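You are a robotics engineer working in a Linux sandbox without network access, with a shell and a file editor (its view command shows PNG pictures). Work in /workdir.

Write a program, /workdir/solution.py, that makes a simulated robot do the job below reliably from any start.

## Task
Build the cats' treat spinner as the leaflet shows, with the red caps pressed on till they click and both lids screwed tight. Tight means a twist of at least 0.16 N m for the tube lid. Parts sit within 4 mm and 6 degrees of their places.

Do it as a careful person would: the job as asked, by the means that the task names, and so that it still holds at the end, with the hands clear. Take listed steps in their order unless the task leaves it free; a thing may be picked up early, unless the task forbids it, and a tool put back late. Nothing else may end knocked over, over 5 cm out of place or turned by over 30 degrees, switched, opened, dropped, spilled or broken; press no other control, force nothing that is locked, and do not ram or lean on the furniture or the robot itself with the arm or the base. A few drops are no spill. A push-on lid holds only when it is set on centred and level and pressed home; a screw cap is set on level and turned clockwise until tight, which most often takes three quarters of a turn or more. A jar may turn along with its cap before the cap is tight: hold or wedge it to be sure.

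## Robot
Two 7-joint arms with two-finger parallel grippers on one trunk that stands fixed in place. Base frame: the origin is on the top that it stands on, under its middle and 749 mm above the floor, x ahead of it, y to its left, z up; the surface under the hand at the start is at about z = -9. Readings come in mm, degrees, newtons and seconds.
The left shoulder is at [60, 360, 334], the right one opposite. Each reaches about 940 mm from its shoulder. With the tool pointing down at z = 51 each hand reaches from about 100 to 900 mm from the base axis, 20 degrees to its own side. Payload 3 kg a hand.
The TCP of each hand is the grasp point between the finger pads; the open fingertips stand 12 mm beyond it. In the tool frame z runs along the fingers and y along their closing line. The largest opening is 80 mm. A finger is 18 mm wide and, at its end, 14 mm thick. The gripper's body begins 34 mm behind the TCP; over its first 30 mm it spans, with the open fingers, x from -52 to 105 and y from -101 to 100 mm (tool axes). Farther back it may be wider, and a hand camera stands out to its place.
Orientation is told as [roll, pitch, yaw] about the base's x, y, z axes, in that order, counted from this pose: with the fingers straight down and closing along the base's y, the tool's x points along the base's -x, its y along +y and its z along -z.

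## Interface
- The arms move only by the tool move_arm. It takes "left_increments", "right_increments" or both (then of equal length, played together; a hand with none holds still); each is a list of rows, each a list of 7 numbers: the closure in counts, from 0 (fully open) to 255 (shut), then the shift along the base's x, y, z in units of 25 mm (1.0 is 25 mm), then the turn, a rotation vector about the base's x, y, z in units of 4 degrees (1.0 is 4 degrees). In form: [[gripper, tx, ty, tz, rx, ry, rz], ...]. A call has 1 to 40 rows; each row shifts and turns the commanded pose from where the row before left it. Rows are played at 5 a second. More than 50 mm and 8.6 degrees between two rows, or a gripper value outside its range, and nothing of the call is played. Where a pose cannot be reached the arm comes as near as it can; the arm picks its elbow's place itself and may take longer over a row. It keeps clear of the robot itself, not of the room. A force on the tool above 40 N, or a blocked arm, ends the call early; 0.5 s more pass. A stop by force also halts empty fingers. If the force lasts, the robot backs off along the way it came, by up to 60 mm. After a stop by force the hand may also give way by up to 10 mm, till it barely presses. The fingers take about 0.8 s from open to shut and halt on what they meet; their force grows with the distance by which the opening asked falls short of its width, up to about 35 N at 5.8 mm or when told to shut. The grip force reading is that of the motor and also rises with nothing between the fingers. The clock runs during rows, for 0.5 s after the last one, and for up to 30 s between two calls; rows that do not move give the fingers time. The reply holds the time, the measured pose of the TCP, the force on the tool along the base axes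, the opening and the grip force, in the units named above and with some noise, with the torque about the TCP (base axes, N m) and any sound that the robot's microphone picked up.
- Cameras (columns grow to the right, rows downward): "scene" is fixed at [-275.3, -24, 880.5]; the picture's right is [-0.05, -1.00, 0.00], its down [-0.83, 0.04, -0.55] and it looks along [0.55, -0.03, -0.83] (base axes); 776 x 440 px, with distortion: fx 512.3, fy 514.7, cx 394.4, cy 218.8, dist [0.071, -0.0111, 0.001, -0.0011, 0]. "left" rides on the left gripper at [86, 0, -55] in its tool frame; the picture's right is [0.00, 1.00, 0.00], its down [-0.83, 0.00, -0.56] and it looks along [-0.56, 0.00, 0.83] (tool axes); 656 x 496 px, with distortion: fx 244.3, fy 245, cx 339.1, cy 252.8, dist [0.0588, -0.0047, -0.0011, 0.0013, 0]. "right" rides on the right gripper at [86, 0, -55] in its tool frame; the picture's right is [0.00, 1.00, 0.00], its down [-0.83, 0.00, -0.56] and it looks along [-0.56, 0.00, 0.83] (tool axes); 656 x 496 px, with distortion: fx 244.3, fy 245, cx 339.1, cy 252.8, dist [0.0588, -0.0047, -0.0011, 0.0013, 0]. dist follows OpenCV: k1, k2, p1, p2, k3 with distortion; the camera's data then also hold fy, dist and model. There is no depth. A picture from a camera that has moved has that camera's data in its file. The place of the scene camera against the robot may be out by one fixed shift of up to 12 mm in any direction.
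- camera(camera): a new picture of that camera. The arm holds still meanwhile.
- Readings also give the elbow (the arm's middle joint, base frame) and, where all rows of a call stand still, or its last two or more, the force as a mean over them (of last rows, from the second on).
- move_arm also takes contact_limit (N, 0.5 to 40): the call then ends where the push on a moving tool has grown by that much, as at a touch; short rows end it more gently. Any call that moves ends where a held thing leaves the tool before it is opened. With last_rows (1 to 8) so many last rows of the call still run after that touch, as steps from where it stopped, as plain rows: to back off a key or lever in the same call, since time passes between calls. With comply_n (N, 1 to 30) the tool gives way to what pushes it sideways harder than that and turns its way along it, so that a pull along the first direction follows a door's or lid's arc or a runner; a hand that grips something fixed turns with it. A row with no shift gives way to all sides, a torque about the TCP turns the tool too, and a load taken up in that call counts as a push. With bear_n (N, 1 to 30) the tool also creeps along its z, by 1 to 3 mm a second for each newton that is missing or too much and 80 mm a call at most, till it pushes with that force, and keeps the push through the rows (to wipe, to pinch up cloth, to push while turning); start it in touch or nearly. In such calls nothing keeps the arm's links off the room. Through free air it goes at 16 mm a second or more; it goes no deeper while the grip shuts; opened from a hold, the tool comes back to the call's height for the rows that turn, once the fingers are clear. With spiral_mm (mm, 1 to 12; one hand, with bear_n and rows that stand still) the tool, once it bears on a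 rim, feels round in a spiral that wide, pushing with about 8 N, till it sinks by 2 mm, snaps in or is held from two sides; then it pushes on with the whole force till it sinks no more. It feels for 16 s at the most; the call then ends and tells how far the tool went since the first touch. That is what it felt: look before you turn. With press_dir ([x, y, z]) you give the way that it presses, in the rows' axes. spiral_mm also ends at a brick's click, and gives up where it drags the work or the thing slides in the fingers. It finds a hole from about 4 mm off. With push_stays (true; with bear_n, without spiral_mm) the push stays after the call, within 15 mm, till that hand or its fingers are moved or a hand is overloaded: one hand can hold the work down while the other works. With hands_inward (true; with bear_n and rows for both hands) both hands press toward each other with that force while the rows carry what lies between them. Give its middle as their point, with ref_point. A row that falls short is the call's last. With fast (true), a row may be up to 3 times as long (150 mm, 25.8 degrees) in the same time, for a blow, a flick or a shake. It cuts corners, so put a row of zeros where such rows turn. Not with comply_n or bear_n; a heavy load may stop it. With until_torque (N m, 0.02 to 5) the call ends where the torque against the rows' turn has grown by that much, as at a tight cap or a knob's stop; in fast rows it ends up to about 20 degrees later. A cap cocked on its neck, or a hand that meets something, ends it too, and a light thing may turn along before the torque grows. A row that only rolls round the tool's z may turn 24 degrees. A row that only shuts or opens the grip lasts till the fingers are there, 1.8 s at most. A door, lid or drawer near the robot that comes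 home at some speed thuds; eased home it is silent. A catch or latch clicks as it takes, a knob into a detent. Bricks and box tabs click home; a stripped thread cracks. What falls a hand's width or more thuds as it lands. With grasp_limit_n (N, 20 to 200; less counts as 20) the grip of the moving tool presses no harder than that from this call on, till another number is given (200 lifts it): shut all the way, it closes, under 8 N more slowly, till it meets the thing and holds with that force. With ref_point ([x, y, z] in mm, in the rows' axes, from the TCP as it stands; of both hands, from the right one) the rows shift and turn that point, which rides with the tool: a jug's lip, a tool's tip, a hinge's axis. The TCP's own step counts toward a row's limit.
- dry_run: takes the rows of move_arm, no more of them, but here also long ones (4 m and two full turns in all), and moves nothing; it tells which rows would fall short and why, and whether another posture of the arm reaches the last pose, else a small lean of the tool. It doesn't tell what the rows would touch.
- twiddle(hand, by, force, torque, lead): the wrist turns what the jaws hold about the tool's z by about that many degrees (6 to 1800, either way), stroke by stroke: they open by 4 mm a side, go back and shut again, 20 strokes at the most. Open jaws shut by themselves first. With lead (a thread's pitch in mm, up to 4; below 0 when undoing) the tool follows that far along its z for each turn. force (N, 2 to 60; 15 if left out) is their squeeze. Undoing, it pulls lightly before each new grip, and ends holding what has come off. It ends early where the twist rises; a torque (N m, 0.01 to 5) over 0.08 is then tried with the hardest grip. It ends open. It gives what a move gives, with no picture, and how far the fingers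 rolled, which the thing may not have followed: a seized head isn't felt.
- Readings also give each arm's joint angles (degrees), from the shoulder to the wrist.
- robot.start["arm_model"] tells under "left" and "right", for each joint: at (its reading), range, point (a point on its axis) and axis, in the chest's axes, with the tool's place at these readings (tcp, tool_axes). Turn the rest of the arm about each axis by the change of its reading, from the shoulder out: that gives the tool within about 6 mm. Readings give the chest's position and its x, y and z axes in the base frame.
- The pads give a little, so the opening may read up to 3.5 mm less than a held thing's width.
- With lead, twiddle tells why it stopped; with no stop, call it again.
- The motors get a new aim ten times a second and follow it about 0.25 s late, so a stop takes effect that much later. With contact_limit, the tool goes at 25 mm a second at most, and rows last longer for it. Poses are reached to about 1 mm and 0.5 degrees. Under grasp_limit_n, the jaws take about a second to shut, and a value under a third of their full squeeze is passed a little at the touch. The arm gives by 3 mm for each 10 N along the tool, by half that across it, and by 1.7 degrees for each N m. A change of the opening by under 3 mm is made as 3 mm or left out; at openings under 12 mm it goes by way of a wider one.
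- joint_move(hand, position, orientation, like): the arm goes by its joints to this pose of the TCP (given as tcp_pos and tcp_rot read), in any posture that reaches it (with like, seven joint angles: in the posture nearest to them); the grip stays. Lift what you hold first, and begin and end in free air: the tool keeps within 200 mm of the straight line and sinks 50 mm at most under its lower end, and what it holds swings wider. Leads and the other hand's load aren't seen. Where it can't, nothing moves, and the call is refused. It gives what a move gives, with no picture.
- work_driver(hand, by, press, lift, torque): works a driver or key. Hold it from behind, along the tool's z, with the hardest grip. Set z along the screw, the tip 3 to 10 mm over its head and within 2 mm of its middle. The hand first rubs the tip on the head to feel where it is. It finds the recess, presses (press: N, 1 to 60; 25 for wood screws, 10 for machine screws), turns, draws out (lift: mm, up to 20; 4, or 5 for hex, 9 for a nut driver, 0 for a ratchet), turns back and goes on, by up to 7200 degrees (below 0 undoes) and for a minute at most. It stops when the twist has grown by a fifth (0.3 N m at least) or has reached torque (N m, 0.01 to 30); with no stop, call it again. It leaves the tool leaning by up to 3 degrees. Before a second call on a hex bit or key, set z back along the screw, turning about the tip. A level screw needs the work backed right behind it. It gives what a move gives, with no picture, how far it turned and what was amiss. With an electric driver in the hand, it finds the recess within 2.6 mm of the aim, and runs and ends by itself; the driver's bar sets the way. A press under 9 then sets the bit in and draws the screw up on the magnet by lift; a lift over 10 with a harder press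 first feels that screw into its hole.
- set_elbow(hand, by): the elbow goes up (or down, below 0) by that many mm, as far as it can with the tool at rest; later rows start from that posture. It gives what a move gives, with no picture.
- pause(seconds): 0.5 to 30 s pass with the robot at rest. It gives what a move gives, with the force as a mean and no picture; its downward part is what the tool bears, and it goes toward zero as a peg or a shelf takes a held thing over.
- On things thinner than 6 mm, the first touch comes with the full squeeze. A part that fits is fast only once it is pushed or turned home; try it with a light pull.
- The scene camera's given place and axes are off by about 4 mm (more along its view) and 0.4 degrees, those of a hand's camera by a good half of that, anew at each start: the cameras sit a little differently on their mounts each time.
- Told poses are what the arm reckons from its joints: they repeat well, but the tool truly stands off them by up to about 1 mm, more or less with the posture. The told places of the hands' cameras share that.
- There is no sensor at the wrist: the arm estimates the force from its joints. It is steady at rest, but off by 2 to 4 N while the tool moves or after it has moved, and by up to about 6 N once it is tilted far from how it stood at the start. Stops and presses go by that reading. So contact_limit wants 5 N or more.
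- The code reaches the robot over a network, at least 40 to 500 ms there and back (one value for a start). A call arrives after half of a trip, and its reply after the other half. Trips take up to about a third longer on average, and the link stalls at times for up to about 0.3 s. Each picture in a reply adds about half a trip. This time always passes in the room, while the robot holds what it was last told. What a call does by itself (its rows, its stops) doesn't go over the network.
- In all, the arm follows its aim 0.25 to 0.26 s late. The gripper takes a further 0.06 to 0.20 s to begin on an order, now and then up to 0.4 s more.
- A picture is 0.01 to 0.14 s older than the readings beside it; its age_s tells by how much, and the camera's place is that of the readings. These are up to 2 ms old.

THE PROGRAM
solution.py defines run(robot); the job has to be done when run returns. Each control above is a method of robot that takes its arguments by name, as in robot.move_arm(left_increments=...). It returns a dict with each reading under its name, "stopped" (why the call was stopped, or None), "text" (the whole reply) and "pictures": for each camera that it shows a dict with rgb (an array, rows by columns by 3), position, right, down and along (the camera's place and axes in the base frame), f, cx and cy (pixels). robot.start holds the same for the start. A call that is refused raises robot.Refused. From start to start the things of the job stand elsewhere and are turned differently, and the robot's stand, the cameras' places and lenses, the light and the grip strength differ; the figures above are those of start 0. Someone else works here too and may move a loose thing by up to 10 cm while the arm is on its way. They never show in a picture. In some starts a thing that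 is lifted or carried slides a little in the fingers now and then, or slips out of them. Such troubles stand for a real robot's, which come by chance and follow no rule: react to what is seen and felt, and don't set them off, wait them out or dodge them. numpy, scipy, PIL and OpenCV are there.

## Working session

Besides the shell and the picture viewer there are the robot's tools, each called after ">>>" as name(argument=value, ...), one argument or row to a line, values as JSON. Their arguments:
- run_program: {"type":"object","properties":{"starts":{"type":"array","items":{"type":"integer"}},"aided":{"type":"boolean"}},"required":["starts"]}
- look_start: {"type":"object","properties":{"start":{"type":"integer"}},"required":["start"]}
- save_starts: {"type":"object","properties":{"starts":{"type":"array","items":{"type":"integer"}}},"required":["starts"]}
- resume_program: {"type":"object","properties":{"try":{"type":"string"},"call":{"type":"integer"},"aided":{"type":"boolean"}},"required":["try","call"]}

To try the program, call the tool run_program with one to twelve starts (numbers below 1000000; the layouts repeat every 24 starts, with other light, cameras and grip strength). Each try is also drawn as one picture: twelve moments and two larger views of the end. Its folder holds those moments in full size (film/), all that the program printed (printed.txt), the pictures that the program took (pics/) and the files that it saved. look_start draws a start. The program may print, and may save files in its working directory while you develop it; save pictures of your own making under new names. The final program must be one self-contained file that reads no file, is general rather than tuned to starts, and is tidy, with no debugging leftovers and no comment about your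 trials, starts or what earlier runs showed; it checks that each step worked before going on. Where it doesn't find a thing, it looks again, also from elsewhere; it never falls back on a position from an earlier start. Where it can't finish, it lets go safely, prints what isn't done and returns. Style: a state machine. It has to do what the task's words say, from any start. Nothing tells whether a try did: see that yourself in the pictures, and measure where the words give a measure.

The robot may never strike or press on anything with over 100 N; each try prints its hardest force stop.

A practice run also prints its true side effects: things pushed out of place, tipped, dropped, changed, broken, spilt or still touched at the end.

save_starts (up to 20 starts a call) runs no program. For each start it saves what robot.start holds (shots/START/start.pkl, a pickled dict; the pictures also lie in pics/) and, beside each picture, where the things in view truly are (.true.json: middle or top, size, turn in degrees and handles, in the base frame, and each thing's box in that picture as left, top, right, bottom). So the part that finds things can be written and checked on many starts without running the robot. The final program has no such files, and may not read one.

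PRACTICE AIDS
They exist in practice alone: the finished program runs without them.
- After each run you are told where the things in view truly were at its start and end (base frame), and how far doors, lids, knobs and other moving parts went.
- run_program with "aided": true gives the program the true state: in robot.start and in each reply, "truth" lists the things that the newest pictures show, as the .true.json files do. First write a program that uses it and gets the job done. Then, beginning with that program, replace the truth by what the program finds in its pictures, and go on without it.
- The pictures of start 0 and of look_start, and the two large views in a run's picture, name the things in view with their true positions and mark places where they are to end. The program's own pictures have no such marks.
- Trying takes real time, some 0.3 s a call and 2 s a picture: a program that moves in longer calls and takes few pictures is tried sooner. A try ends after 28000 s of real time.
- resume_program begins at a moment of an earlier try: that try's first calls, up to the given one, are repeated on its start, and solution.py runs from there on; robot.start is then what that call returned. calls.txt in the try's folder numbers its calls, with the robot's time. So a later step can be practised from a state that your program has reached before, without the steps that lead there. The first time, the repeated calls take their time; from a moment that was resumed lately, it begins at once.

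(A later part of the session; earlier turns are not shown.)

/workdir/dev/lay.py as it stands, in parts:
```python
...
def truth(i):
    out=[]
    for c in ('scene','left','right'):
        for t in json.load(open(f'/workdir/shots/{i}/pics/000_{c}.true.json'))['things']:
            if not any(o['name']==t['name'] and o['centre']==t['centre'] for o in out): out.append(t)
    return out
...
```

View /workdir/dev/lay.png

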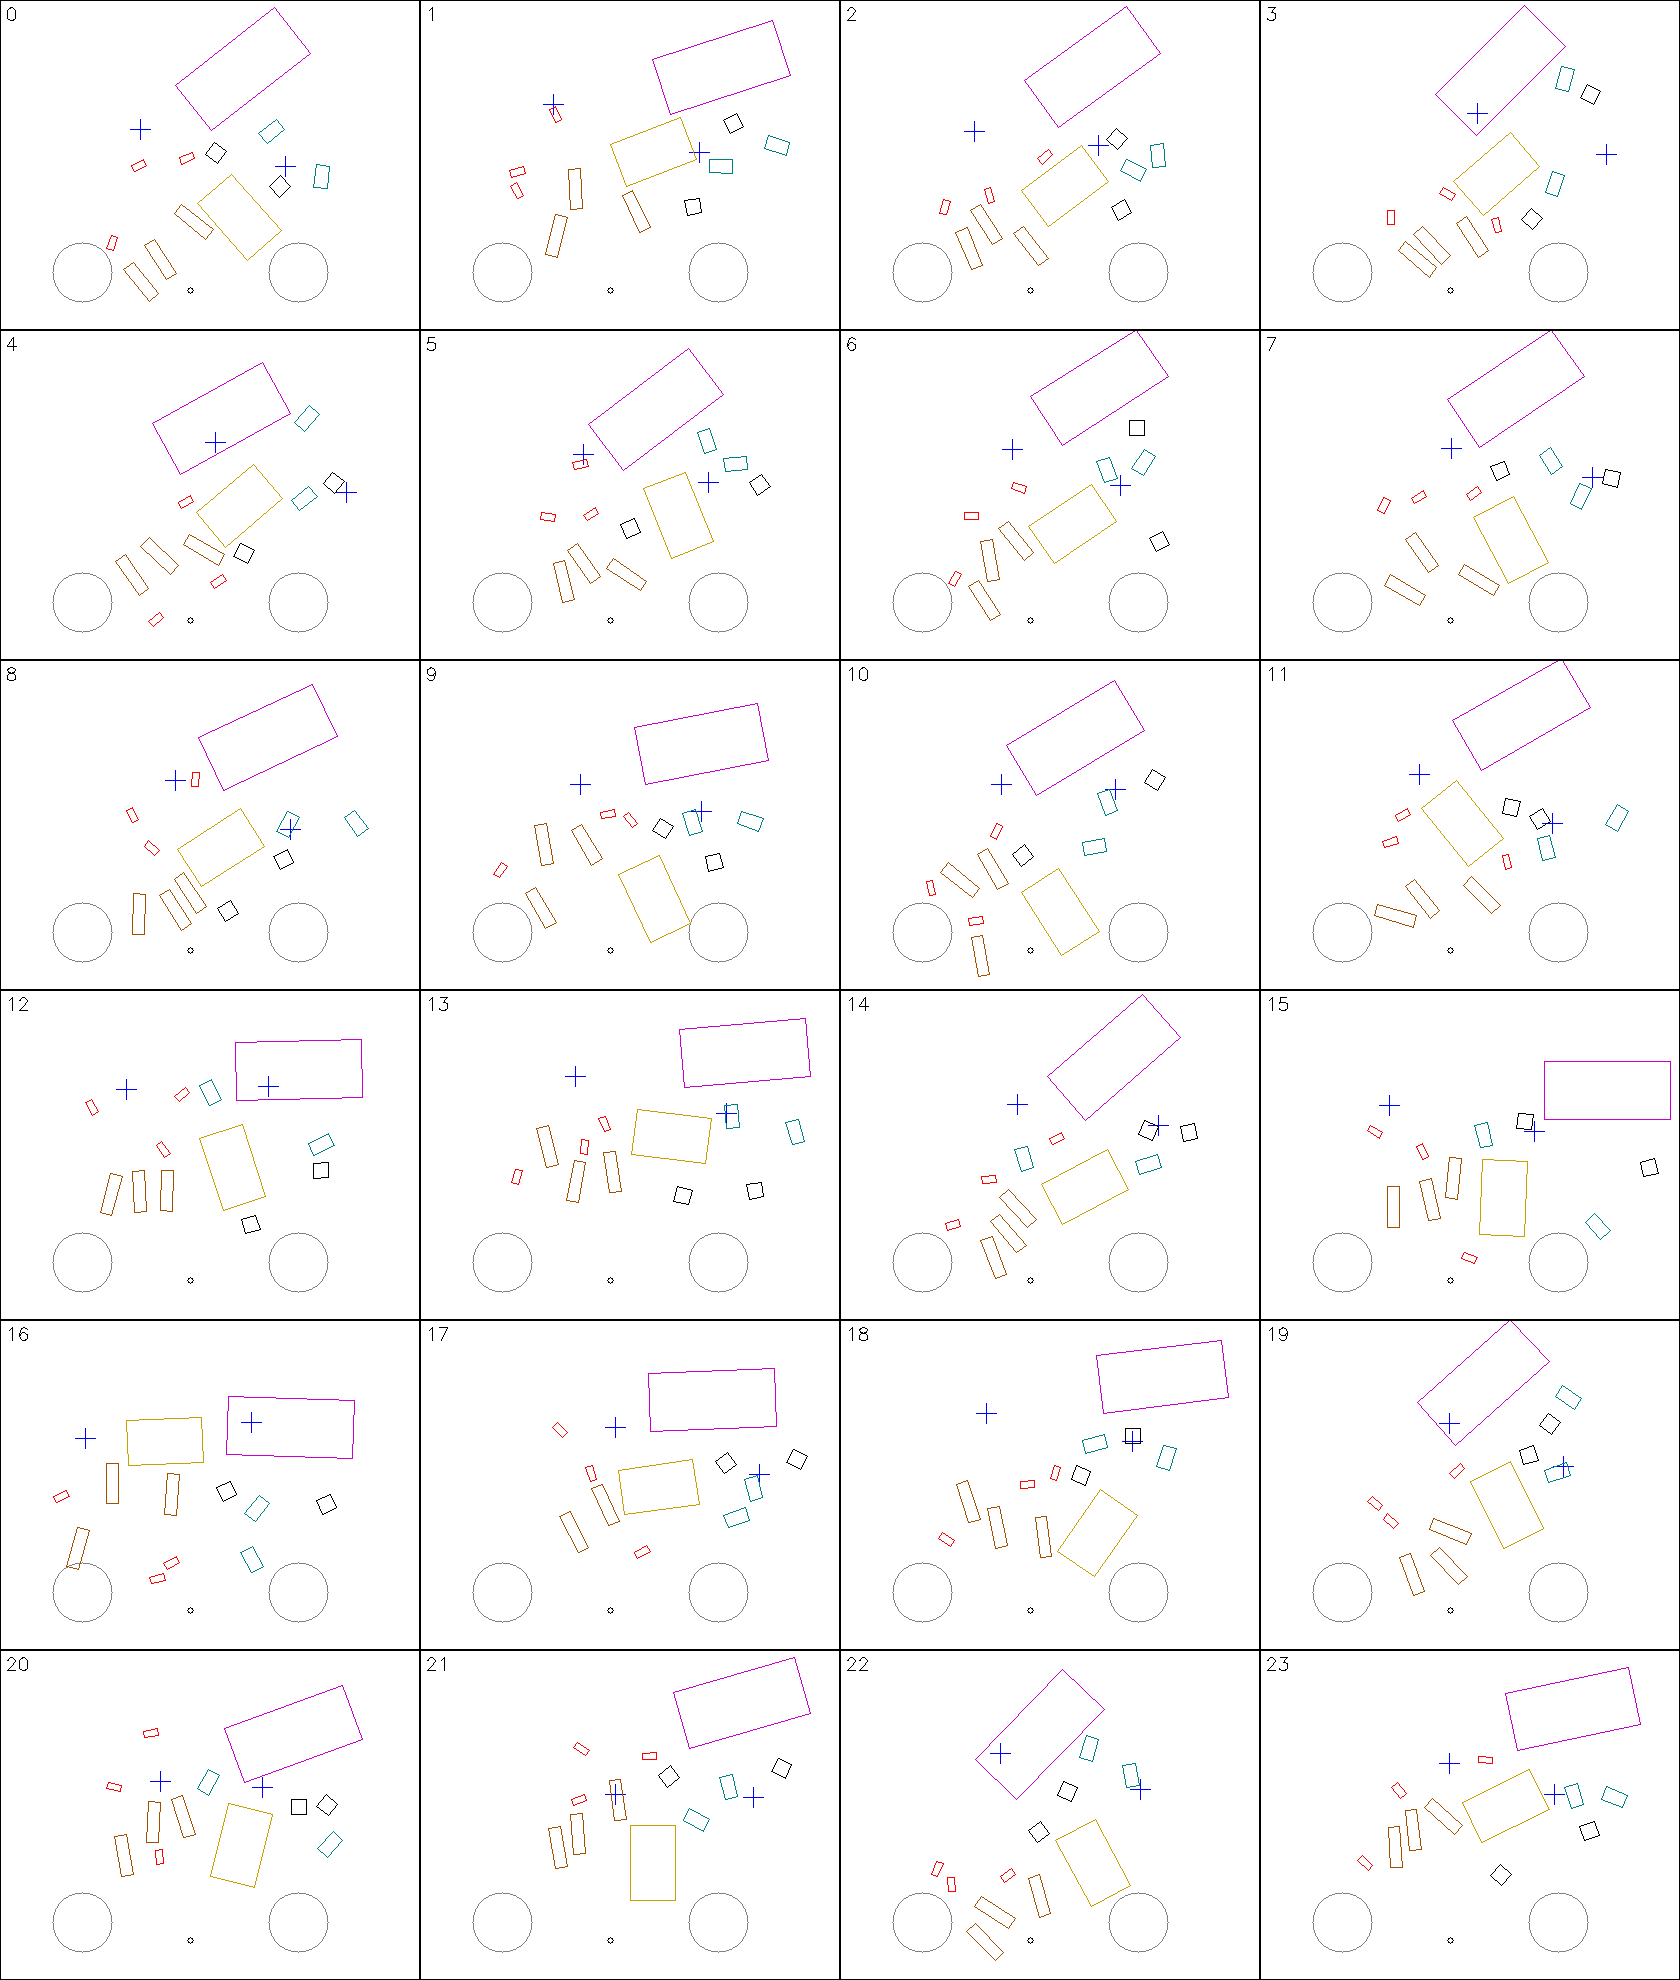

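View /workdir/dev/a.png

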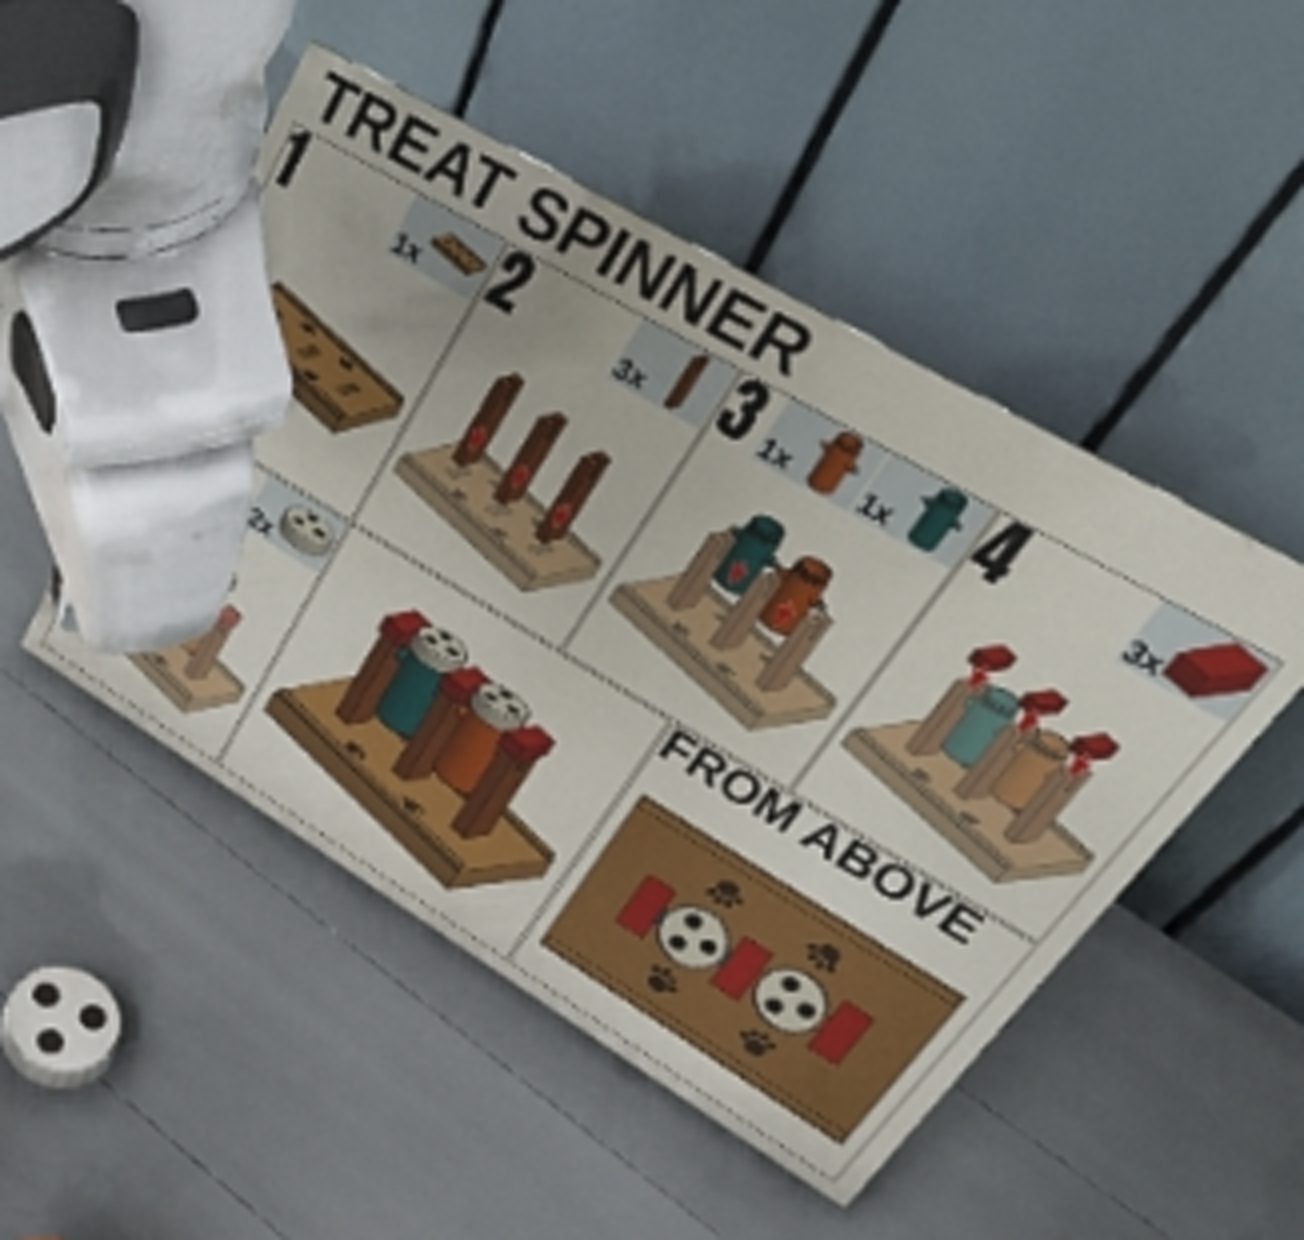

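```bash
cd /workdir; cat > dev/xlib.py <<'E'
import numpy as np, pickle, cv2
from scipy.spatial.transform import Rotation as Rot
R0=np.diag([-1.,1,-1])
def rz(a): return Rot.from_euler('z',a,degrees=True).as_matrix()
def ry(a): return Rot.from_euler('y',a,degrees=True).as_matrix()
def rx(a): return Rot.from_euler('x',a,degrees=True).as_matrix()
def down(yaw,pitch=0): return rz(yaw)@ry(pitch)@R0
def wrap(a,p=360): return (a+p/2)%p-p/2
class X:
    def __init__(s,robot):
        s.r=robot; s.last=robot.start; s.g={h:(0 if robot.start[h+'_grip_force']<10 else 255) for h in('left','right')}; s.n=0
    def pose(s,h):
        return np.array(s.last[h+'_tcp_pos']),Rot.from_euler('xyz',s.last[h+'_tcp_rot'],degrees=True).as_matrix()@R0
    def rep(s,h,tag=''):
        l=s.last
        extra=[x for x in l['text'].split('\n') if not x.startswith(('left_','right_','chest','time','truth'))]
        print(tag,h,'t',l['time'],l[h+'_tcp_pos'],l[h+'_tcp_rot'],'F',l[h+'_wrist_force'],'M',l[h+'_moment'],'o',l[h+'_opening'],l[h+'_grip_force'],'q',l[h+'_joint angles'],l['stopped'],extra,list(l.get('pictures',{})))
    def go(s,h,p,R=None,step=40,astep=8,hold=0,tag='go',**k):
        p0,Ra=s.pose(h); R=Ra if R is None else R
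        d=np.array(p,float)-p0; w=Rot.from_matrix(R@Ra.T).as_rotvec(degrees=True)
        n=int(max(1,np.ceil(np.linalg.norm(d)/step),np.ceil(np.linalg.norm(w)/astep))); n=min(n,40-hold)
        rows=[[s.g[h],*(d/n/25),*(w/n/4)]]*n+[[s.g[h],0,0,0,0,0,0]]*hold
        s.last=s.r.move_arm(**{h+'_increments':[[float(v) for v in r] for r in rows]},**k); s.rep(h,tag)
    def rel(s,h,d,**k): s.go(h,s.pose(h)[0]+d,**k)
    def still(s,h,n,tag='still',**k):
        s.last=s.r.move_arm(**{h+'_increments':[[s.g[h],0,0,0,0,0,0]]*n},**k); s.rep(h,tag)
    def grip(s,h,w,**k):
        s.g[h]=int(round(255*(1-w/80))); s.still(h,1,'grip',**k)
    def call(s,name,h,**k):
        s.last=getattr(s.r,name)(hand=h,**k); s.rep(h,name)
    def pic(s,c,name):
        r=s.r.camera(camera=c); s.last=r if 'left_tcp_pos' in r else s.last
        pickle.dump(r,open(name+'.pkl','wb')); return r
    def view(s,h,target,dist,yaw,elev=90):
        R=down(yaw,34.2-(90-elev))
        al=R@np.array([-0.562,0,0.827])
        s.go(h,np.array(target)-al*dist-R@np.array([86,0,-55.]),R)
    def things(s,name,r=None):
        return [t for t in (r or s.r.start)['truth'] if name in t['name']]
E
cat dev/xlib.py > solution.py; cat >> solution.py <<'E'
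def run(robot):
    x=X(robot)
    print(robot.start['truth'])
    x.go('left',[350,300,300],down(0))
    print(x.last['text']); print(x.last.keys())
    r=x.pic('left','l0'); print(r['text'],r.keys())
    x.go('right',[420,-300,330],down(0))
    x.view('right',[720,-365,125],260,18,30); x.pic('right','leaf')
    x.go('right',[420,-200,250],down(0))
    x.view('right',[461,-145,25],170,21,90); x.pic('right','board0')
    x.view('right',[461,-145,25],150,21,65); x.pic('right','board1')
    x.rel('right',[0,0,150])
    x.view('right',[461,-145,25],200,111,60); x.pic('right','board2')
    x.rel('right',[0,0,150])
    d=robot.dry_run(right_increments=[[0,-10,-5,0,0,0,0],[0,-3,0,0,0,0,0],[0,30,0,0,0,0,0]]); print(d)
E
python3 -c "
import sys;sys.path.insert(0,'dev')
from lay import truth
for t in truth(1):print(t)"
```

```text
{'name': 'spinner board', 'centre': [461.0, -145.0, 13.0], 'size': [250.0, 150.0, 33.0], 'yaw': -69.0, 'tilt': 0, 'foot_top_z': [-4.0, 29.0], 'box': [341, 136, 464, 244]}
{'name': 'slotted upright', 'centre': [180.0, 178.0, 4.0], 'size': [16.0, 40.0, 135.0], 'yaw': -14.0, 'tilt': 90, 'foot_top_z': [-4.0, 12.0], 'box': [297, 323, 327, 402]}
{'name': 'slotted upright', 'centre': [337.0, 115.0, 4.0], 'size': [16.0, 40.0, 135.0], 'yaw': 4.0, 'tilt': 90, 'foot_top_z': [-4.0, 12.0], 'box': [294, 247, 338, 310]}
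{'name': 'slotted upright', 'centre': [261.0, -87.0, 4.0], 'size': [16.0, 40.0, 135.0], 'yaw': 25.0, 'tilt': 90, 'foot_top_z': [-4.0, 12.0], 'box': [389, 244, 451, 298]}
{'name': 'treat tube', 'centre': [413.0, -370.0, 44.0], 'size': [76.0, 44.0, 95.0], 'yaw': -92.0, 'tilt': 0, 'foot_top_z': [-4.0, 91.0], 'box': [488, 141, 518, 181]}
{'name': 'treat tube', 'centre': [482.0, -557.0, 44.0], 'size': [76.0, 44.0, 95.0], 'yaw': 73.0, 'tilt': 0, 'foot_top_z': [-4.0, 91.0], 'box': [538, 94, 571, 134]}
{'name': 'end cap', 'centre': [585.0, 181.0, 5.0], 'size': [23.0, 47.0, 17.0], 'yaw': -65.0, 'tilt': 0, 'foot_top_z': [-4.0, 13.0], 'box': [239, 187, 262, 208]}
{'name': 'end cap', 'centre': [393.0, 309.0, 5.0], 'size': [23.0, 47.0, 17.0], 'yaw': 15.0, 'tilt': 0, 'foot_top_z': [-4.0, 13.0], 'box': [199, 279, 228, 304]}
{'name': 'end cap', 'centre': [331.0, 311.0, 5.0], 'size': [23.0, 47.0, 17.0], 'yaw': 119.0, 'tilt': 0, 'foot_top_z': [-4.0, 13.0], 'box': [207, 307, 234, 332]}
{'name': 'tube lid', 'centre': [556.0, -411.0, 4.0], 'size': [50.0, 50.0, 16.0], 'yaw': 28.0, 'tilt': 0, 'foot_top_z': [-4.0, 13.0], 'box': [472, 115, 493, 134]}
{'name': 'tube lid', 'centre': [278.0, -278.0, 4.0], 'size': [50.0, 50.0, 16.0], 'yaw': -171.0, 'tilt': 0, 'foot_top_z': [-4.0, 13.0], 'box': [482, 220, 506, 243]}
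{'name': 'leaflet', 'centre': [742.0, -372.0, 129.0], 'size': [420.0, 193.0, 265.0], 'yaw': -72.0, 'tilt': 0, 'foot_top_z': [-4.0, 261.0], 'box': [351, -5, 515, 144]}
```

>>> run_program(
  starts=[1],
  aided=true,
)

```text
start 1: the program ran to its end; ended at 23 s after 15 calls; force stops 0; side effects: none; picture: runs/003_start1/film.png
truly, at the start (base frame, mm): spinner board middle [461.0, -145.0, 13.0], turned -69.0 degrees; slotted upright middle [180.0, 178.0, 4.0], turned -14.0 degrees; slotted upright middle [337.0, 115.0, 4.0], turned 4.0 degrees; slotted upright middle [261.0, -87.0, 4.0], turned 25.0 degrees; treat tube middle [413.0, -370.0, 44.0], turned -92.0 degrees; treat tube middle [482.0, -557.0, 44.0], turned 73.0 degrees; end cap middle [585.0, 181.0, 5.0], turned -65.0 degrees; end cap middle [393.0, 309.0, 5.0], turned 15.0 degrees; end cap middle [331.0, 311.0, 5.0], turned 119.0 degrees; tube lid middle [556.0, -411.0, 4.0], turned 28.0 degrees; tube lid middle [278.0, -278.0, 4.0], turned -171.0 degrees; leaflet middle [742.0, -372.0, 129.0], turned -72.0 degrees
truly, at the end (base frame, mm): spinner board middle [461.0, -145.0, 13.0], turned -69.0 degrees; slotted upright middle [180.0, 178.0, 4.0], turned -14.0 degrees; slotted upright middle [337.0, 115.0, 4.0], turned 4.0 degrees; slotted upright middle [261.0, -87.0, 4.0], turned 25.0 degrees; treat tube middle [413.0, -370.0, 44.0], turned -92.0 degrees; treat tube middle [482.0, -557.0, 44.0], turned 73.0 degrees; end cap middle [585.0, 181.0, 5.0], turned -65.0 degrees; end cap middle [393.0, 309.0, 5.0], turned 15.0 degrees; end cap middle [331.0, 311.0, 5.0], turned 119.0 degrees; tube lid middle [556.0, -411.0, 4.0], turned 28.0 degrees; tube lid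 middle [278.0, -278.0, 4.0], turned -171.0 degrees; leaflet middle [742.0, -372.0, 129.0], turned -72.0 degrees
 a turn about the tool's z of: [190.0, -130.0]"] []
go right t 22.6 [467.4, -162.2, 286.2] [-0.2, 4.3, 110.8] F [2.2, -0.9, -0.4] M [0.02, 0.14, 0.17] o 80.1 0.1 q [14.6, -13.1, 12.4, 140.1, -1.9, 52.9, -82.9] None ["right joints allow a turn about the tool's z of: [240.0, -130.0]"] []
{'stopped': None, 'text': "right hand would fall short: row 1, 2, 3 (row 1: the arm would meet the robot's body; short by 25.0 mm and 0.0 degrees; no clear posture reaches the last pose from here; it does with the tool turned by [11.0, -28.0, 2.0] degrees about the base axes)", 'right hand would fall short': "row 1, 2, 3 (row 1: the arm would meet the robot's body; short by 25.0 mm and 0.0 degrees; no clear posture reaches the last pose from here; it does with the tool turned by [11.0, -28.0, 2.0] degrees about the base axes)", 'truth': [{'name': 'spinner board', 'centre': [461.0, -145.0, 13.0], 'size': [250.0, 150.0, 33.0], 'yaw': -69.0, 'tilt': 0, 'foot_top_z': [-4.0, 29.0]}, {'name': 'slotted upright', 'centre': [180.0, 178.0, 4.0], 'size': [16.0, 40.0, 135.0], 'yaw': -14.0, 'tilt': 90, 'foot_top_z': [-4.0, 12.0]}, {'name': 'slotted upright', 'centre': [337.0, 115.0, 4.0], 'size': [16.0, 40.0, 135.0], 'yaw': 4.0, 'tilt': 90, 'foot_top_z': [-4.0, 12.0]}, {'name': 'slotted upright', 'centre': [261.0, -87.0, 4.0], 'size': [16.0, 40.0, 135.0], 'yaw': 25.0, 'tilt': 90, 'foot_top_z': [-4.0, 12.0]}, {'name': 'treat tube', 'centre': [413.0, -370.0, 44.0], 'size': [76.0, 44.0, 95.0], 'yaw': -92.0, 'tilt': 0, 'foot_top_z': [-4.0, 91.0]}, {'name': 'treat tube', 'centre': [482.0, -557.0, 44.0], 'size': [76.0, 44.0, 95.0], 'yaw': 73.0, 'tilt': 0, 'foot_top_z': [-4.0, 91.0]}, {'name': 'end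 cap', 'centre': [585.0, 181.0, 5.0], 'size': [23.0, 47.0, 17.0], 'yaw': -65.0, 'tilt': 0, 'foot_top_z': [-4.0, 13.0]}, {'name': 'end cap', 'centre': [393.0, 309.0, 5.0], 'size': [23.0, 47.0, 17.0], 'yaw': 15.0, 'tilt': 0, 'foot_top_z': [-4.0, 13.0]}, {'name': 'end cap', 'centre': [331.0, 311.0, 5.0], 'size': [23.0, 47.0, 17.0], 'yaw': 119.0, 'tilt': 0, 'foot_top_z': [-4.0, 13.0]}, {'name': 'tube lid', 'centre': [556.0, -411.0, 4.0], 'size': [50.0, 50.0, 16.0], 'yaw': 28.0, 'tilt': 0, 'foot_top_z': [-4.0, 13.0]}, {'name': 'tube lid', 'centre': [278.0, -278.0, 4.0], 'size': [50.0, 50.0, 16.0], 'yaw': -171.0, 'tilt': 0, 'foot_top_z': [-4.0, 13.0]}, {'name': 'leaflet', 'centre': [742.0, -372.0, 129.0], 'size': [420.0, 193.0, 265.0], 'yaw': -72.0, 'tilt': 0, 'foot_top_z': [-4.0, 261.0]}], 'pictures': {}}
```

```bash
cd /workdir; ls -R runs/003_start1 | head -50; cut -c1-500 runs/003_start1/printed.txt; cat runs/003_start1/calls.txt | cut -c1-200 | head -5
```

```text
runs/003_start1:
board0.pkl
board1.pkl
board2.pkl
calls.txt
film
film.png
l0.pkl
leaf.pkl
pics
printed.txt
solution.py

runs/003_start1/film:
00_0s.png
01_0s.png
02_7s.png
03_7s.png
04_7s.png
05_12s.png
06_12s.png
07_20s.png
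08_20s.png
09_20s.png
10_23s.png
11_23s.png

runs/003_start1/pics:
000_left.json
000_left.png
000_right.json
000_right.png
000_scene.json
000_scene.png
002_left.json
002_left.png
006_right.json
006_right.png
010_right.json
010_right.png
012_right.json
012_right.png
016_right.json
016_right.png
[{'name': 'spinner board', 'centre': [461.0, -145.0, 13.0], 'size': [250.0, 150.0, 33.0], 'yaw': -69.0, 'tilt': 0, 'foot_top_z': [-4.0, 29.0]}, {'name': 'slotted upright', 'centre': [180.0, 178.0, 4.0], 'size': [16.0, 40.0, 135.0], 'yaw': -14.0, 'tilt': 90, 'foot_top_z': [-4.0, 12.0]}, {'name': 'slotted upright', 'centre': [337.0, 115.0, 4.0], 'size': [16.0, 40.0, 135.0], 'yaw': 4.0, 'tilt': 90, 'foot_top_z': [-4.0, 12.0]}, {'name': 'slotted upright', 'centre': [261.0, -87.0, 4.0], 'size': [16.0
go left t 2.5 [349.5, 299.9, 299.7] [0.0, -0.1, 0.0] F [1.3, -1.1, -0.2] M [0.32, -0.4, -0.11] o 80.1 0.1 q [10.2, -46.1, 1.6, 163.9, 1.3, 62.1, 10.7] None ["left joints allow a turn about the tool's z of: [270.0, -140.0]"] []
time: 2.5
left_tcp_pos: [349.5, 299.9, 299.7]
left_tcp_rot: [0.0, -0.1, 0.0]
left_wrist_force: [1.3, -1.1, -0.2]
left_moment: [0.32, -0.4, -0.11]
left_opening: 80.1
left_grip_force: 0.1
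left_joint angles: [10.2, -46.1, 1.6, 163.9, 1.3, 62.1, 10.7]
left_elbow: [-108.9, 387.9, 612.0]
right_tcp_pos: [457.0, -297.4, 347.8]
right_tcp_rot: [0.0, 0.1, 0.0]
right_wrist_force: [-0.3, -1.5, 0.4]
right_moment: [0.19, -0.04, -0.06]
right_opening: 80.1
right_grip_force: 0.1
right_joint angles: [4.3, -26.3, 4.2, 143.0, 2.1, 63.4, 7.2]
right_elbow: [-7.0, -358.9, 654.0]
left joints allow a turn about the tool's z of: [270.0, -140.0]
chest position: [-0.1, -0.0, 333.9]
chest axes: [[1.0, 0.0002, 0.0], [-0.0002, 1.0, 0.0], [0.0, 0.0, 1.0]]
dict_keys(['stopped', 'text', 'time', 'left_tcp_pos', 'left_tcp_rot', 'left_wrist_force', 'left_moment', 'left_opening', 'left_grip_force', 'left_joint angles', 'left_elbow', 'right_tcp_pos', 'right_tcp_rot', 'right_wrist_force', 'right_moment', 'right_opening', 'right_grip_force', 'right_joint angles', 'right_elbow', "left joints allow a turn about the tool's z of", 'chest position', 'chest axes', 'truth', 'pictures'])
taken dict_keys(['stopped', 'text', 'taken', 'truth', 'pictures'])
go right t 4.5 [419.5, -300.0, 329.5] [0.0, -0.1, 0.0] F [1.8, -0.1, 0.8] M [0.1, 0.16, 0.13] o 80.1 0.0 q [4.8, -32.8, 4.3, 150.8, 2.7, 61.9, 7.2] None ["right joints allow a turn about the tool's z of: [160.0, -270.0]"] []
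go right t 6.6 [603.1, -403.2, 243.3] [0.3, -25.5, 18.0] F [-0.8, 1.7, -0.5] M [-0.4, -0.16, 0.08] o 80.1 0.1 q [11.2, -0.1, -14.7, 140.7, 31.4, 18.1, -49.6] None ["right joints allow a turn about the tool's z of: [170.0, -150.0]"] []
go right t 9.6 [419.7, -200.5, 250.7] [-0.5, -0.7, -0.3] F [1.7, -1.6, 0.9] M [-0.04, 0.03, 0.19] o 80.1 0.0 q [14.4, -20.7, 10.0, 153.4, 3.8, 46.6, 21.5] None ["right joints allow a turn about the tool's z of: [130.0, -280.0]"] []
go right t 11.8 [498.3, -129.6, 100.7] [0.6, 34.9, 21.7] F [0.5, -2.5, 1.1] M [0.04, -0.01, 0.07] o 80.1 0.0 q [16.6, 31.1, 10.6, 109.7, -1.6, 74.3, 6.9] None ["right joints allow a turn about the tool's z of: [120.0, -250.0]"] []
go right t 14.3 [473.0, -140.7, 93.3] [0.1, 8.7, 20.7] F [0.5, -0.5, -0.1] M [0.05, 0.14, 0.09] o 80.1 0.0 q [16.5, 15.8, 10.7, 137.5, -3.3, 35.5, 9.2] None ["right joints allow a turn about the tool's z of: [120.0, -260.0]"] []
go right t 16.7 [472.8, -140.7, 243.9] [0.1, 8.7, 20.7] F [0.1, 0.1, 0.0] M [-0.19, -0.1, -0.11] o 80.1 0.0 q [15.4, -2.6, 12.1, 133.8, 1.9, 57.3, 5.6] None ["right joints allow a turn about the tool's z of: [110.0, -210.0]"] []
go right t 20.1 [467.8, -161.9, 136.2] [-0.2, 4.3, 110.9] F [0.0, -0.4, 0.5] M [0.1, -0.03, 0.08] o 80.1 0.1 q [13.8, 5.3, 12.3, 146.2, -11.2, 29.3, -75.1] None ["right joints allow a turn about the tool's z of: [190.0, -130.0]"] []
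go right t 22.6 [467.4, -162.2, 286.2] [-0.2, 4.3, 110.8] F [2.2, -0.9, -0.4] M [0.02, 0.14, 0.17] o 80.1 0.1 q [14.6, -13.1, 12.4, 140.1, -1.9, 52.9, -82.9] None ["right joints allow a turn about the tool's z of: [240.0, -130.0]"] []
{'stopped': None, 'text': "right hand would fall short: row 1, 2, 3 (row 1: the arm would meet the robot's body; short by 25.0 mm and 0.0 degrees; no clear posture reaches the last pose from here; it does with the tool turned by [11.0, -28.0, 2.0] degrees about the base axes)", 'right hand would fall short': "row 1, 2, 3 (row 1: the arm would meet the robot's body; short by 25.0 mm and 0.0 degrees; no clear posture reaches the last pose from here; it does with the tool turned by [11.0, -28.0, 2.
1 2.5 s move_arm
2 2.9 s camera
3 4.5 s move_arm
4 6.6 s move_arm
5 7.1 s camera
```

```bash
cd /workdir; cat > dev/mont.py <<'E'
import sys,cv2,numpy as np
# usage: mont.py cols scale files[:x0,y0,x1,y1]...
cols=int(sys.argv[1]);sc=float(sys.argv[2]);ims=[]
for f in sys.argv[3:]:
    c=None
    if ':' in f: f,c=f.split(':');c=list(map(int,c.split(',')))
    im=cv2.imread(f)
    if c: im=im[c[1]:c[3],c[0]:c[2]]
    im=cv2.resize(im,None,fx=sc,fy=sc,interpolation=cv2.INTER_CUBIC if sc>1 else cv2.INTER_AREA)
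    cv2.putText(im,f.split('/')[-1][:-4],(3,12),0,0.45,(0,255,255));ims.append(im)
H=max(i.shape[0] for i in ims);W=max(i.shape[1] for i in ims)
out=np.zeros((H*((len(ims)+cols-1)//cols),W*cols,3),np.uint8)
for k,i in enumerate(ims): out[k//cols*H:k//cols*H+i.shape[0],k%cols*W:k%cols*W+i.shape[1]]=i
cv2.imwrite('/workdir/dev/a.png',out)
E
cd runs/003_start1/pics; python3 /workdir/dev/mont.py 2 1.3 006_right.png 010_right.png 012_right.png 016_right.png
```

```text
(no output)
```

View /workdir/dev/a.png

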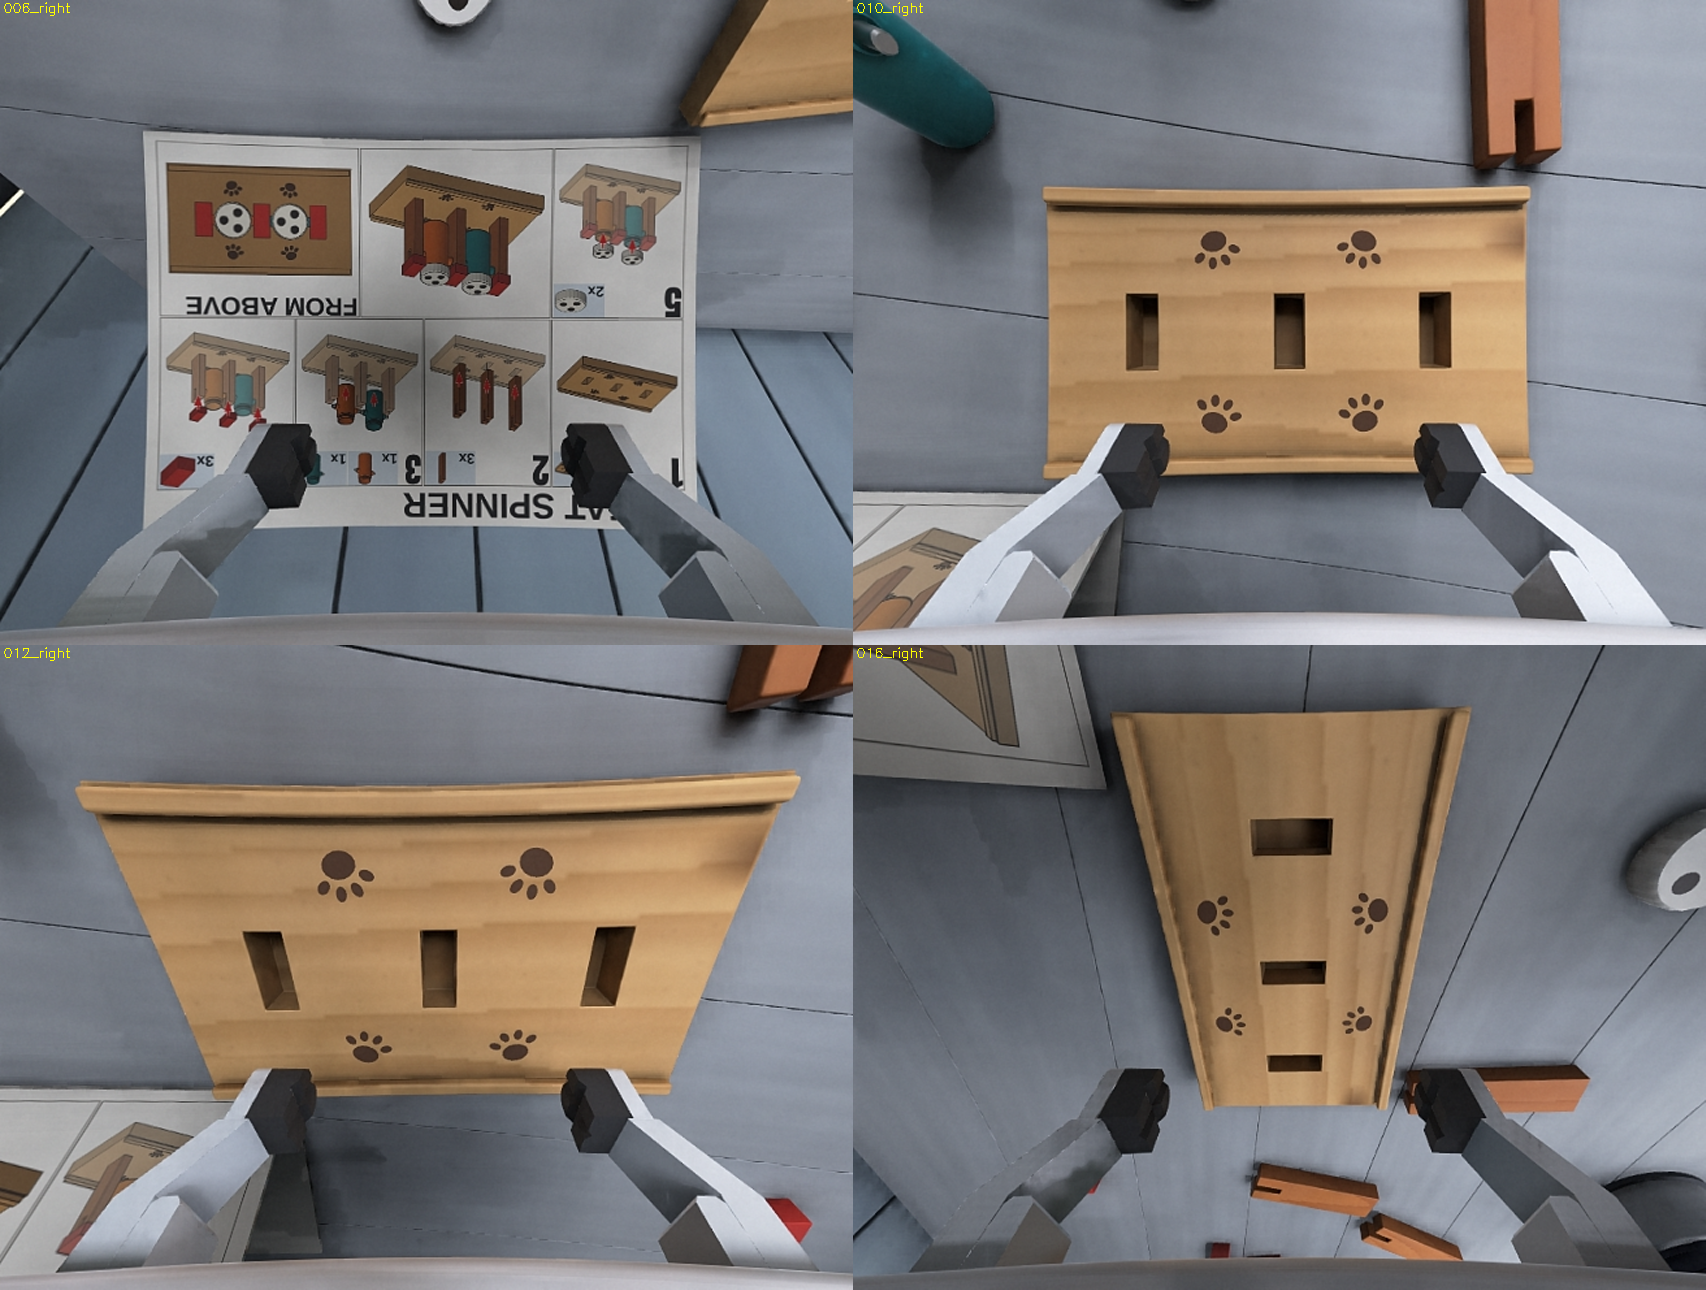

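```bash
cd /workdir; sed -i "s/not x.startswith(('left_','right_','chest','time','truth'))/not x.startswith(('left_','right_','chest','time','truth','left joints','right joints'))/; s/,extra,list(l.get('pictures',{})))/,extra)/" dev/xlib.py; cat dev/xlib.py > solution.py; cat >> solution.py <<'E'
def run(robot):
    x=X(robot)
    T=-4
    x.view('left',[337,115,12],130,0,80); x.still('left',2); x.pic('left','up0')
    x.rel('left',[0,0,100])
    x.go('left',[585,181,100],down(25)); 
    x.go('left',[585,181,T+15],down(25),hold=2); x.pic('left','cap0')
    x.grip('left',0); x.pic('left','cap1')
    x.go('left',[450,150,300],down(0))
    x.view('right',[482,-557,70],150,-17,65); x.still('right',2); x.pic('right','tube0')
    x.view('right',[482,-557,90],140,-17,90); x.still('right',2); x.pic('right','tube1')
    x.rel('right',[0,0,100])
    x.go('right',[482,-557,200],down(-17,-20))
    x.go('right',[482,-557,75],down(-17,-20),hold=2); x.pic('right','tube2')
    x.go('right',[482,-557,200],down(-17,0))
    x.go('right',[556,-411,150],down(-17,0))
    x.go('right',[556,-411,T+15],down(-17,0),hold=2); x.pic('right','lid0')
    x.grip('right',0); x.pic('right','lid1')
    x.rel('right',[0,0,200])
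    x.go('right',[430,-200,300],down(0))
    x.go('right',[430,-60,330],rx(80)@down(0))
    x.go('left',[400,10,330],rx(-80)@down(0),hold=2)
    x.pic('left','u0'); x.pic('right','u1'); x.pic('scene','s0')
    x.go('left',[430,120,330],rx(-30)@down(0),hold=2)
    x.pic('left','u2'); x.pic('right','u3')
    x.go('left',[430,150,280],down(-90),hold=2); x.pic('right','u4')
E
```

```text
(no output)
```

>>> run_program(
  starts=[1],
  aided=true,
)

```text
start 1: the program ran to its end; ended at 65 s after 38 calls; force stops 0; side effects: ws cap0 is still touched; ws lid0 is still touched; picture: runs/004_start1/film.png
truly, at the start (base frame, mm): spinner board middle [461.0, -145.0, 13.0], turned -69.0 degrees; slotted upright middle [180.0, 178.0, 4.0], turned -14.0 degrees; slotted upright middle [337.0, 115.0, 4.0], turned 4.0 degrees; slotted upright middle [261.0, -87.0, 4.0], turned 25.0 degrees; treat tube middle [413.0, -370.0, 44.0], turned -92.0 degrees; treat tube middle [482.0, -557.0, 44.0], turned 73.0 degrees; end cap middle [585.0, 181.0, 5.0], turned -65.0 degrees; end cap middle [393.0, 309.0, 5.0], turned 15.0 degrees; end cap middle [331.0, 311.0, 5.0], turned 119.0 degrees; tube lid middle [556.0, -411.0, 4.0], turned 28.0 degrees; tube lid middle [278.0, -278.0, 4.0], turned -171.0 degrees; leaflet middle [742.0, -372.0, 129.0], turned -72.0 degrees
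truly, at the end (base frame, mm): spinner board middle [461.0, -145.0, 13.0], turned -69.0 degrees; slotted upright middle [180.0, 178.0, 4.0], turned -14.0 degrees; slotted upright middle [337.0, 115.0, 4.0], turned 4.0 degrees; slotted upright middle [261.0, -87.0, 4.0], turned 25.0 degrees; treat tube middle [413.0, -370.0, 44.0], turned -92.0 degrees; treat tube middle [482.0, -557.0, 44.0], turned 73.0 degrees; end cap middle [430.0, 148.0, 273.0], turned 180.0 degrees; end cap middle [393.0, 309.0, 5.0], turned 15.0 degrees; end cap middle [331.0, 311.0, 5.0], turned 119.0 degrees; tube lid middle [430.0, -53.0, 328.0], turned 10.0 degrees; tube lid middle [278.0, -278.0, 4.0], turned -171.0 degrees
None []
go right t 22.7 [520.9, -568.5, 136.1] [-0.4, 33.9, -17.1] F [-1.3, -0.3, 1.3] M [-0.37, -0.21, 0.0] o 80.1 0.0 q [-12.0, 28.4, -12.0, 108.0, 1.3, 77.9, -8.0] None []
still right t 24.1 [520.7, -568.5, 136.0] [-0.4, 33.9, -17.1] F [-1.9, -0.6, 1.4] M [-0.35, -0.25, 0.0] o 80.1 0.1 q [-12.0, 28.3, -12.0, 108.1, 1.3, 77.7, -8.0] None []
go right t 26.4 [521.1, -568.9, 236.4] [-0.4, 33.7, -17.1] F [0.4, -2.2, 1.2] M [-0.12, -0.01, -0.18] o 80.1 0.1 q [-11.4, 19.8, -12.7, 104.8, -0.3, 89.3, -7.6] None []
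go right t 28.7 [481.6, -556.8, 199.9] [0.1, -19.7, -17.1] F [-0.3, -1.8, 0.9] M [0.37, 0.03, 0.16] o 80.1 0.0 q [-10.0, -6.1, -15.0, 155.8, 6.4, 10.7, -14.1] None []
go right t 31.0 [482.1, -557.6, 74.5] [0.1, -20.0, -17.0] F [-0.2, -1.5, 0.7] M [0.25, 0.05, 0.34] o 80.1 0.1 q [-28.6, 20.8, 14.9, 139.3, 95.4, -5.7, -95.1] None []
go right t 34.1 [481.3, -556.5, 200.7] [0.0, 0.1, -16.7] F [-0.9, -0.2, -1.9] M [-0.1, -0.15, -0.11] o 80.1 0.1 q [9.6, -2.6, -34.7, 142.9, -2.4, 39.4, -6.5] None []
go right t 36.8 [555.8, -411.7, 149.7] [-0.1, 0.1, -17.3] F [0.3, -1.3, 0.5] M [-0.13, -0.07, 0.26] o 80.1 0.2 q [18.3, 10.0, -23.7, 137.6, 7.1, 33.6, 6.3] None []
go right t 39.9 [556.9, -410.4, 11.1] [0.3, -0.2, -16.8] F [-0.6, -0.7, 1.7] M [-0.11, -0.14, 0.05] o 80.1 0.1 q [9.3, 31.0, -11.7, 133.8, 22.4, 16.6, -5.5] None []
grip right t 42.6 [556.9, -410.5, 11.0] [0.3, -0.2, -16.8] F [-0.5, -0.8, 1.7] M [-0.09, -0.11, 0.04] o 49.3 36.5 q [9.3, 31.0, -11.7, 133.8, 22.4, 16.6, -5.5] None []
go right t 45.5 [556.7, -410.5, 211.5] [0.3, -0.1, -16.8] F [0.5, -1.8, -0.1] M [0.17, 0.01, 0.05] o 49.3 36.9 q [18.2, 1.8, -24.1, 136.2, 1.5, 42.0, 9.8] None []
go right t 47.9 [429.5, -199.9, 300.0] [-0.1, 0.1, 0.0] F [0.9, -2.1, -0.1] M [0.12, -0.12, 0.15] o 49.3 37.1 q [32.2, -23.3, -8.5, 147.6, -4.2, 55.7, 26.8] None []
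go right t 51.2 [430.5, -59.7, 329.0] [80.1, 0.0, -0.1] F [-0.6, 0.2, 3.2] M [-0.43, -0.41, -0.43] o 49.3 37.0 q [77.0, -22.2, -54.6, 150.5, 90.0, 53.1, -48.9] None []
go left t 54.5 [400.3, 9.7, 329.5] [-80.0, 0.0, 0.0] F [-1.6, -1.1, 4.9] M [0.43, -0.12, 0.11] o 21.8 36.8 q [43.8, -14.1, -14.0, 151.4, 104.4, 60.0, -49.8] None []
go left t 59.2 [430.2, 121.0, 330.4] [-30.0, 0.0, 0.2] F [-0.6, -3.6, -0.1] M [0.26, -0.41, 0.04] o 21.8 37.0 q [28.7, -23.8, -3.2, 148.2, 35.6, 47.5, 3.1] None []
go left t 64.3 [429.6, 148.9, 279.9] [0.0, 0.2, -90.2] F [0.2, -1.8, -0.7] M [0.29, -0.22, 0.05] o 21.8 37.3 q [33.1, -17.2, -3.3, 145.5, -1.5, 51.8, -59.3] None []
```

```bash
cd /workdir/runs/004_start1/pics; ls *.png; python3 /workdir/dev/mont.py 4 0.72 $(ls *.png | tail -n +4)
```

```text
000_left.png
000_right.png
000_scene.png
003_left.png
008_left.png
011_left.png
016_right.png
020_right.png
025_right.png
030_right.png
033_right.png
040_left.png
041_right.png
042_scene.png
044_left.png
045_right.png
048_right.png
```

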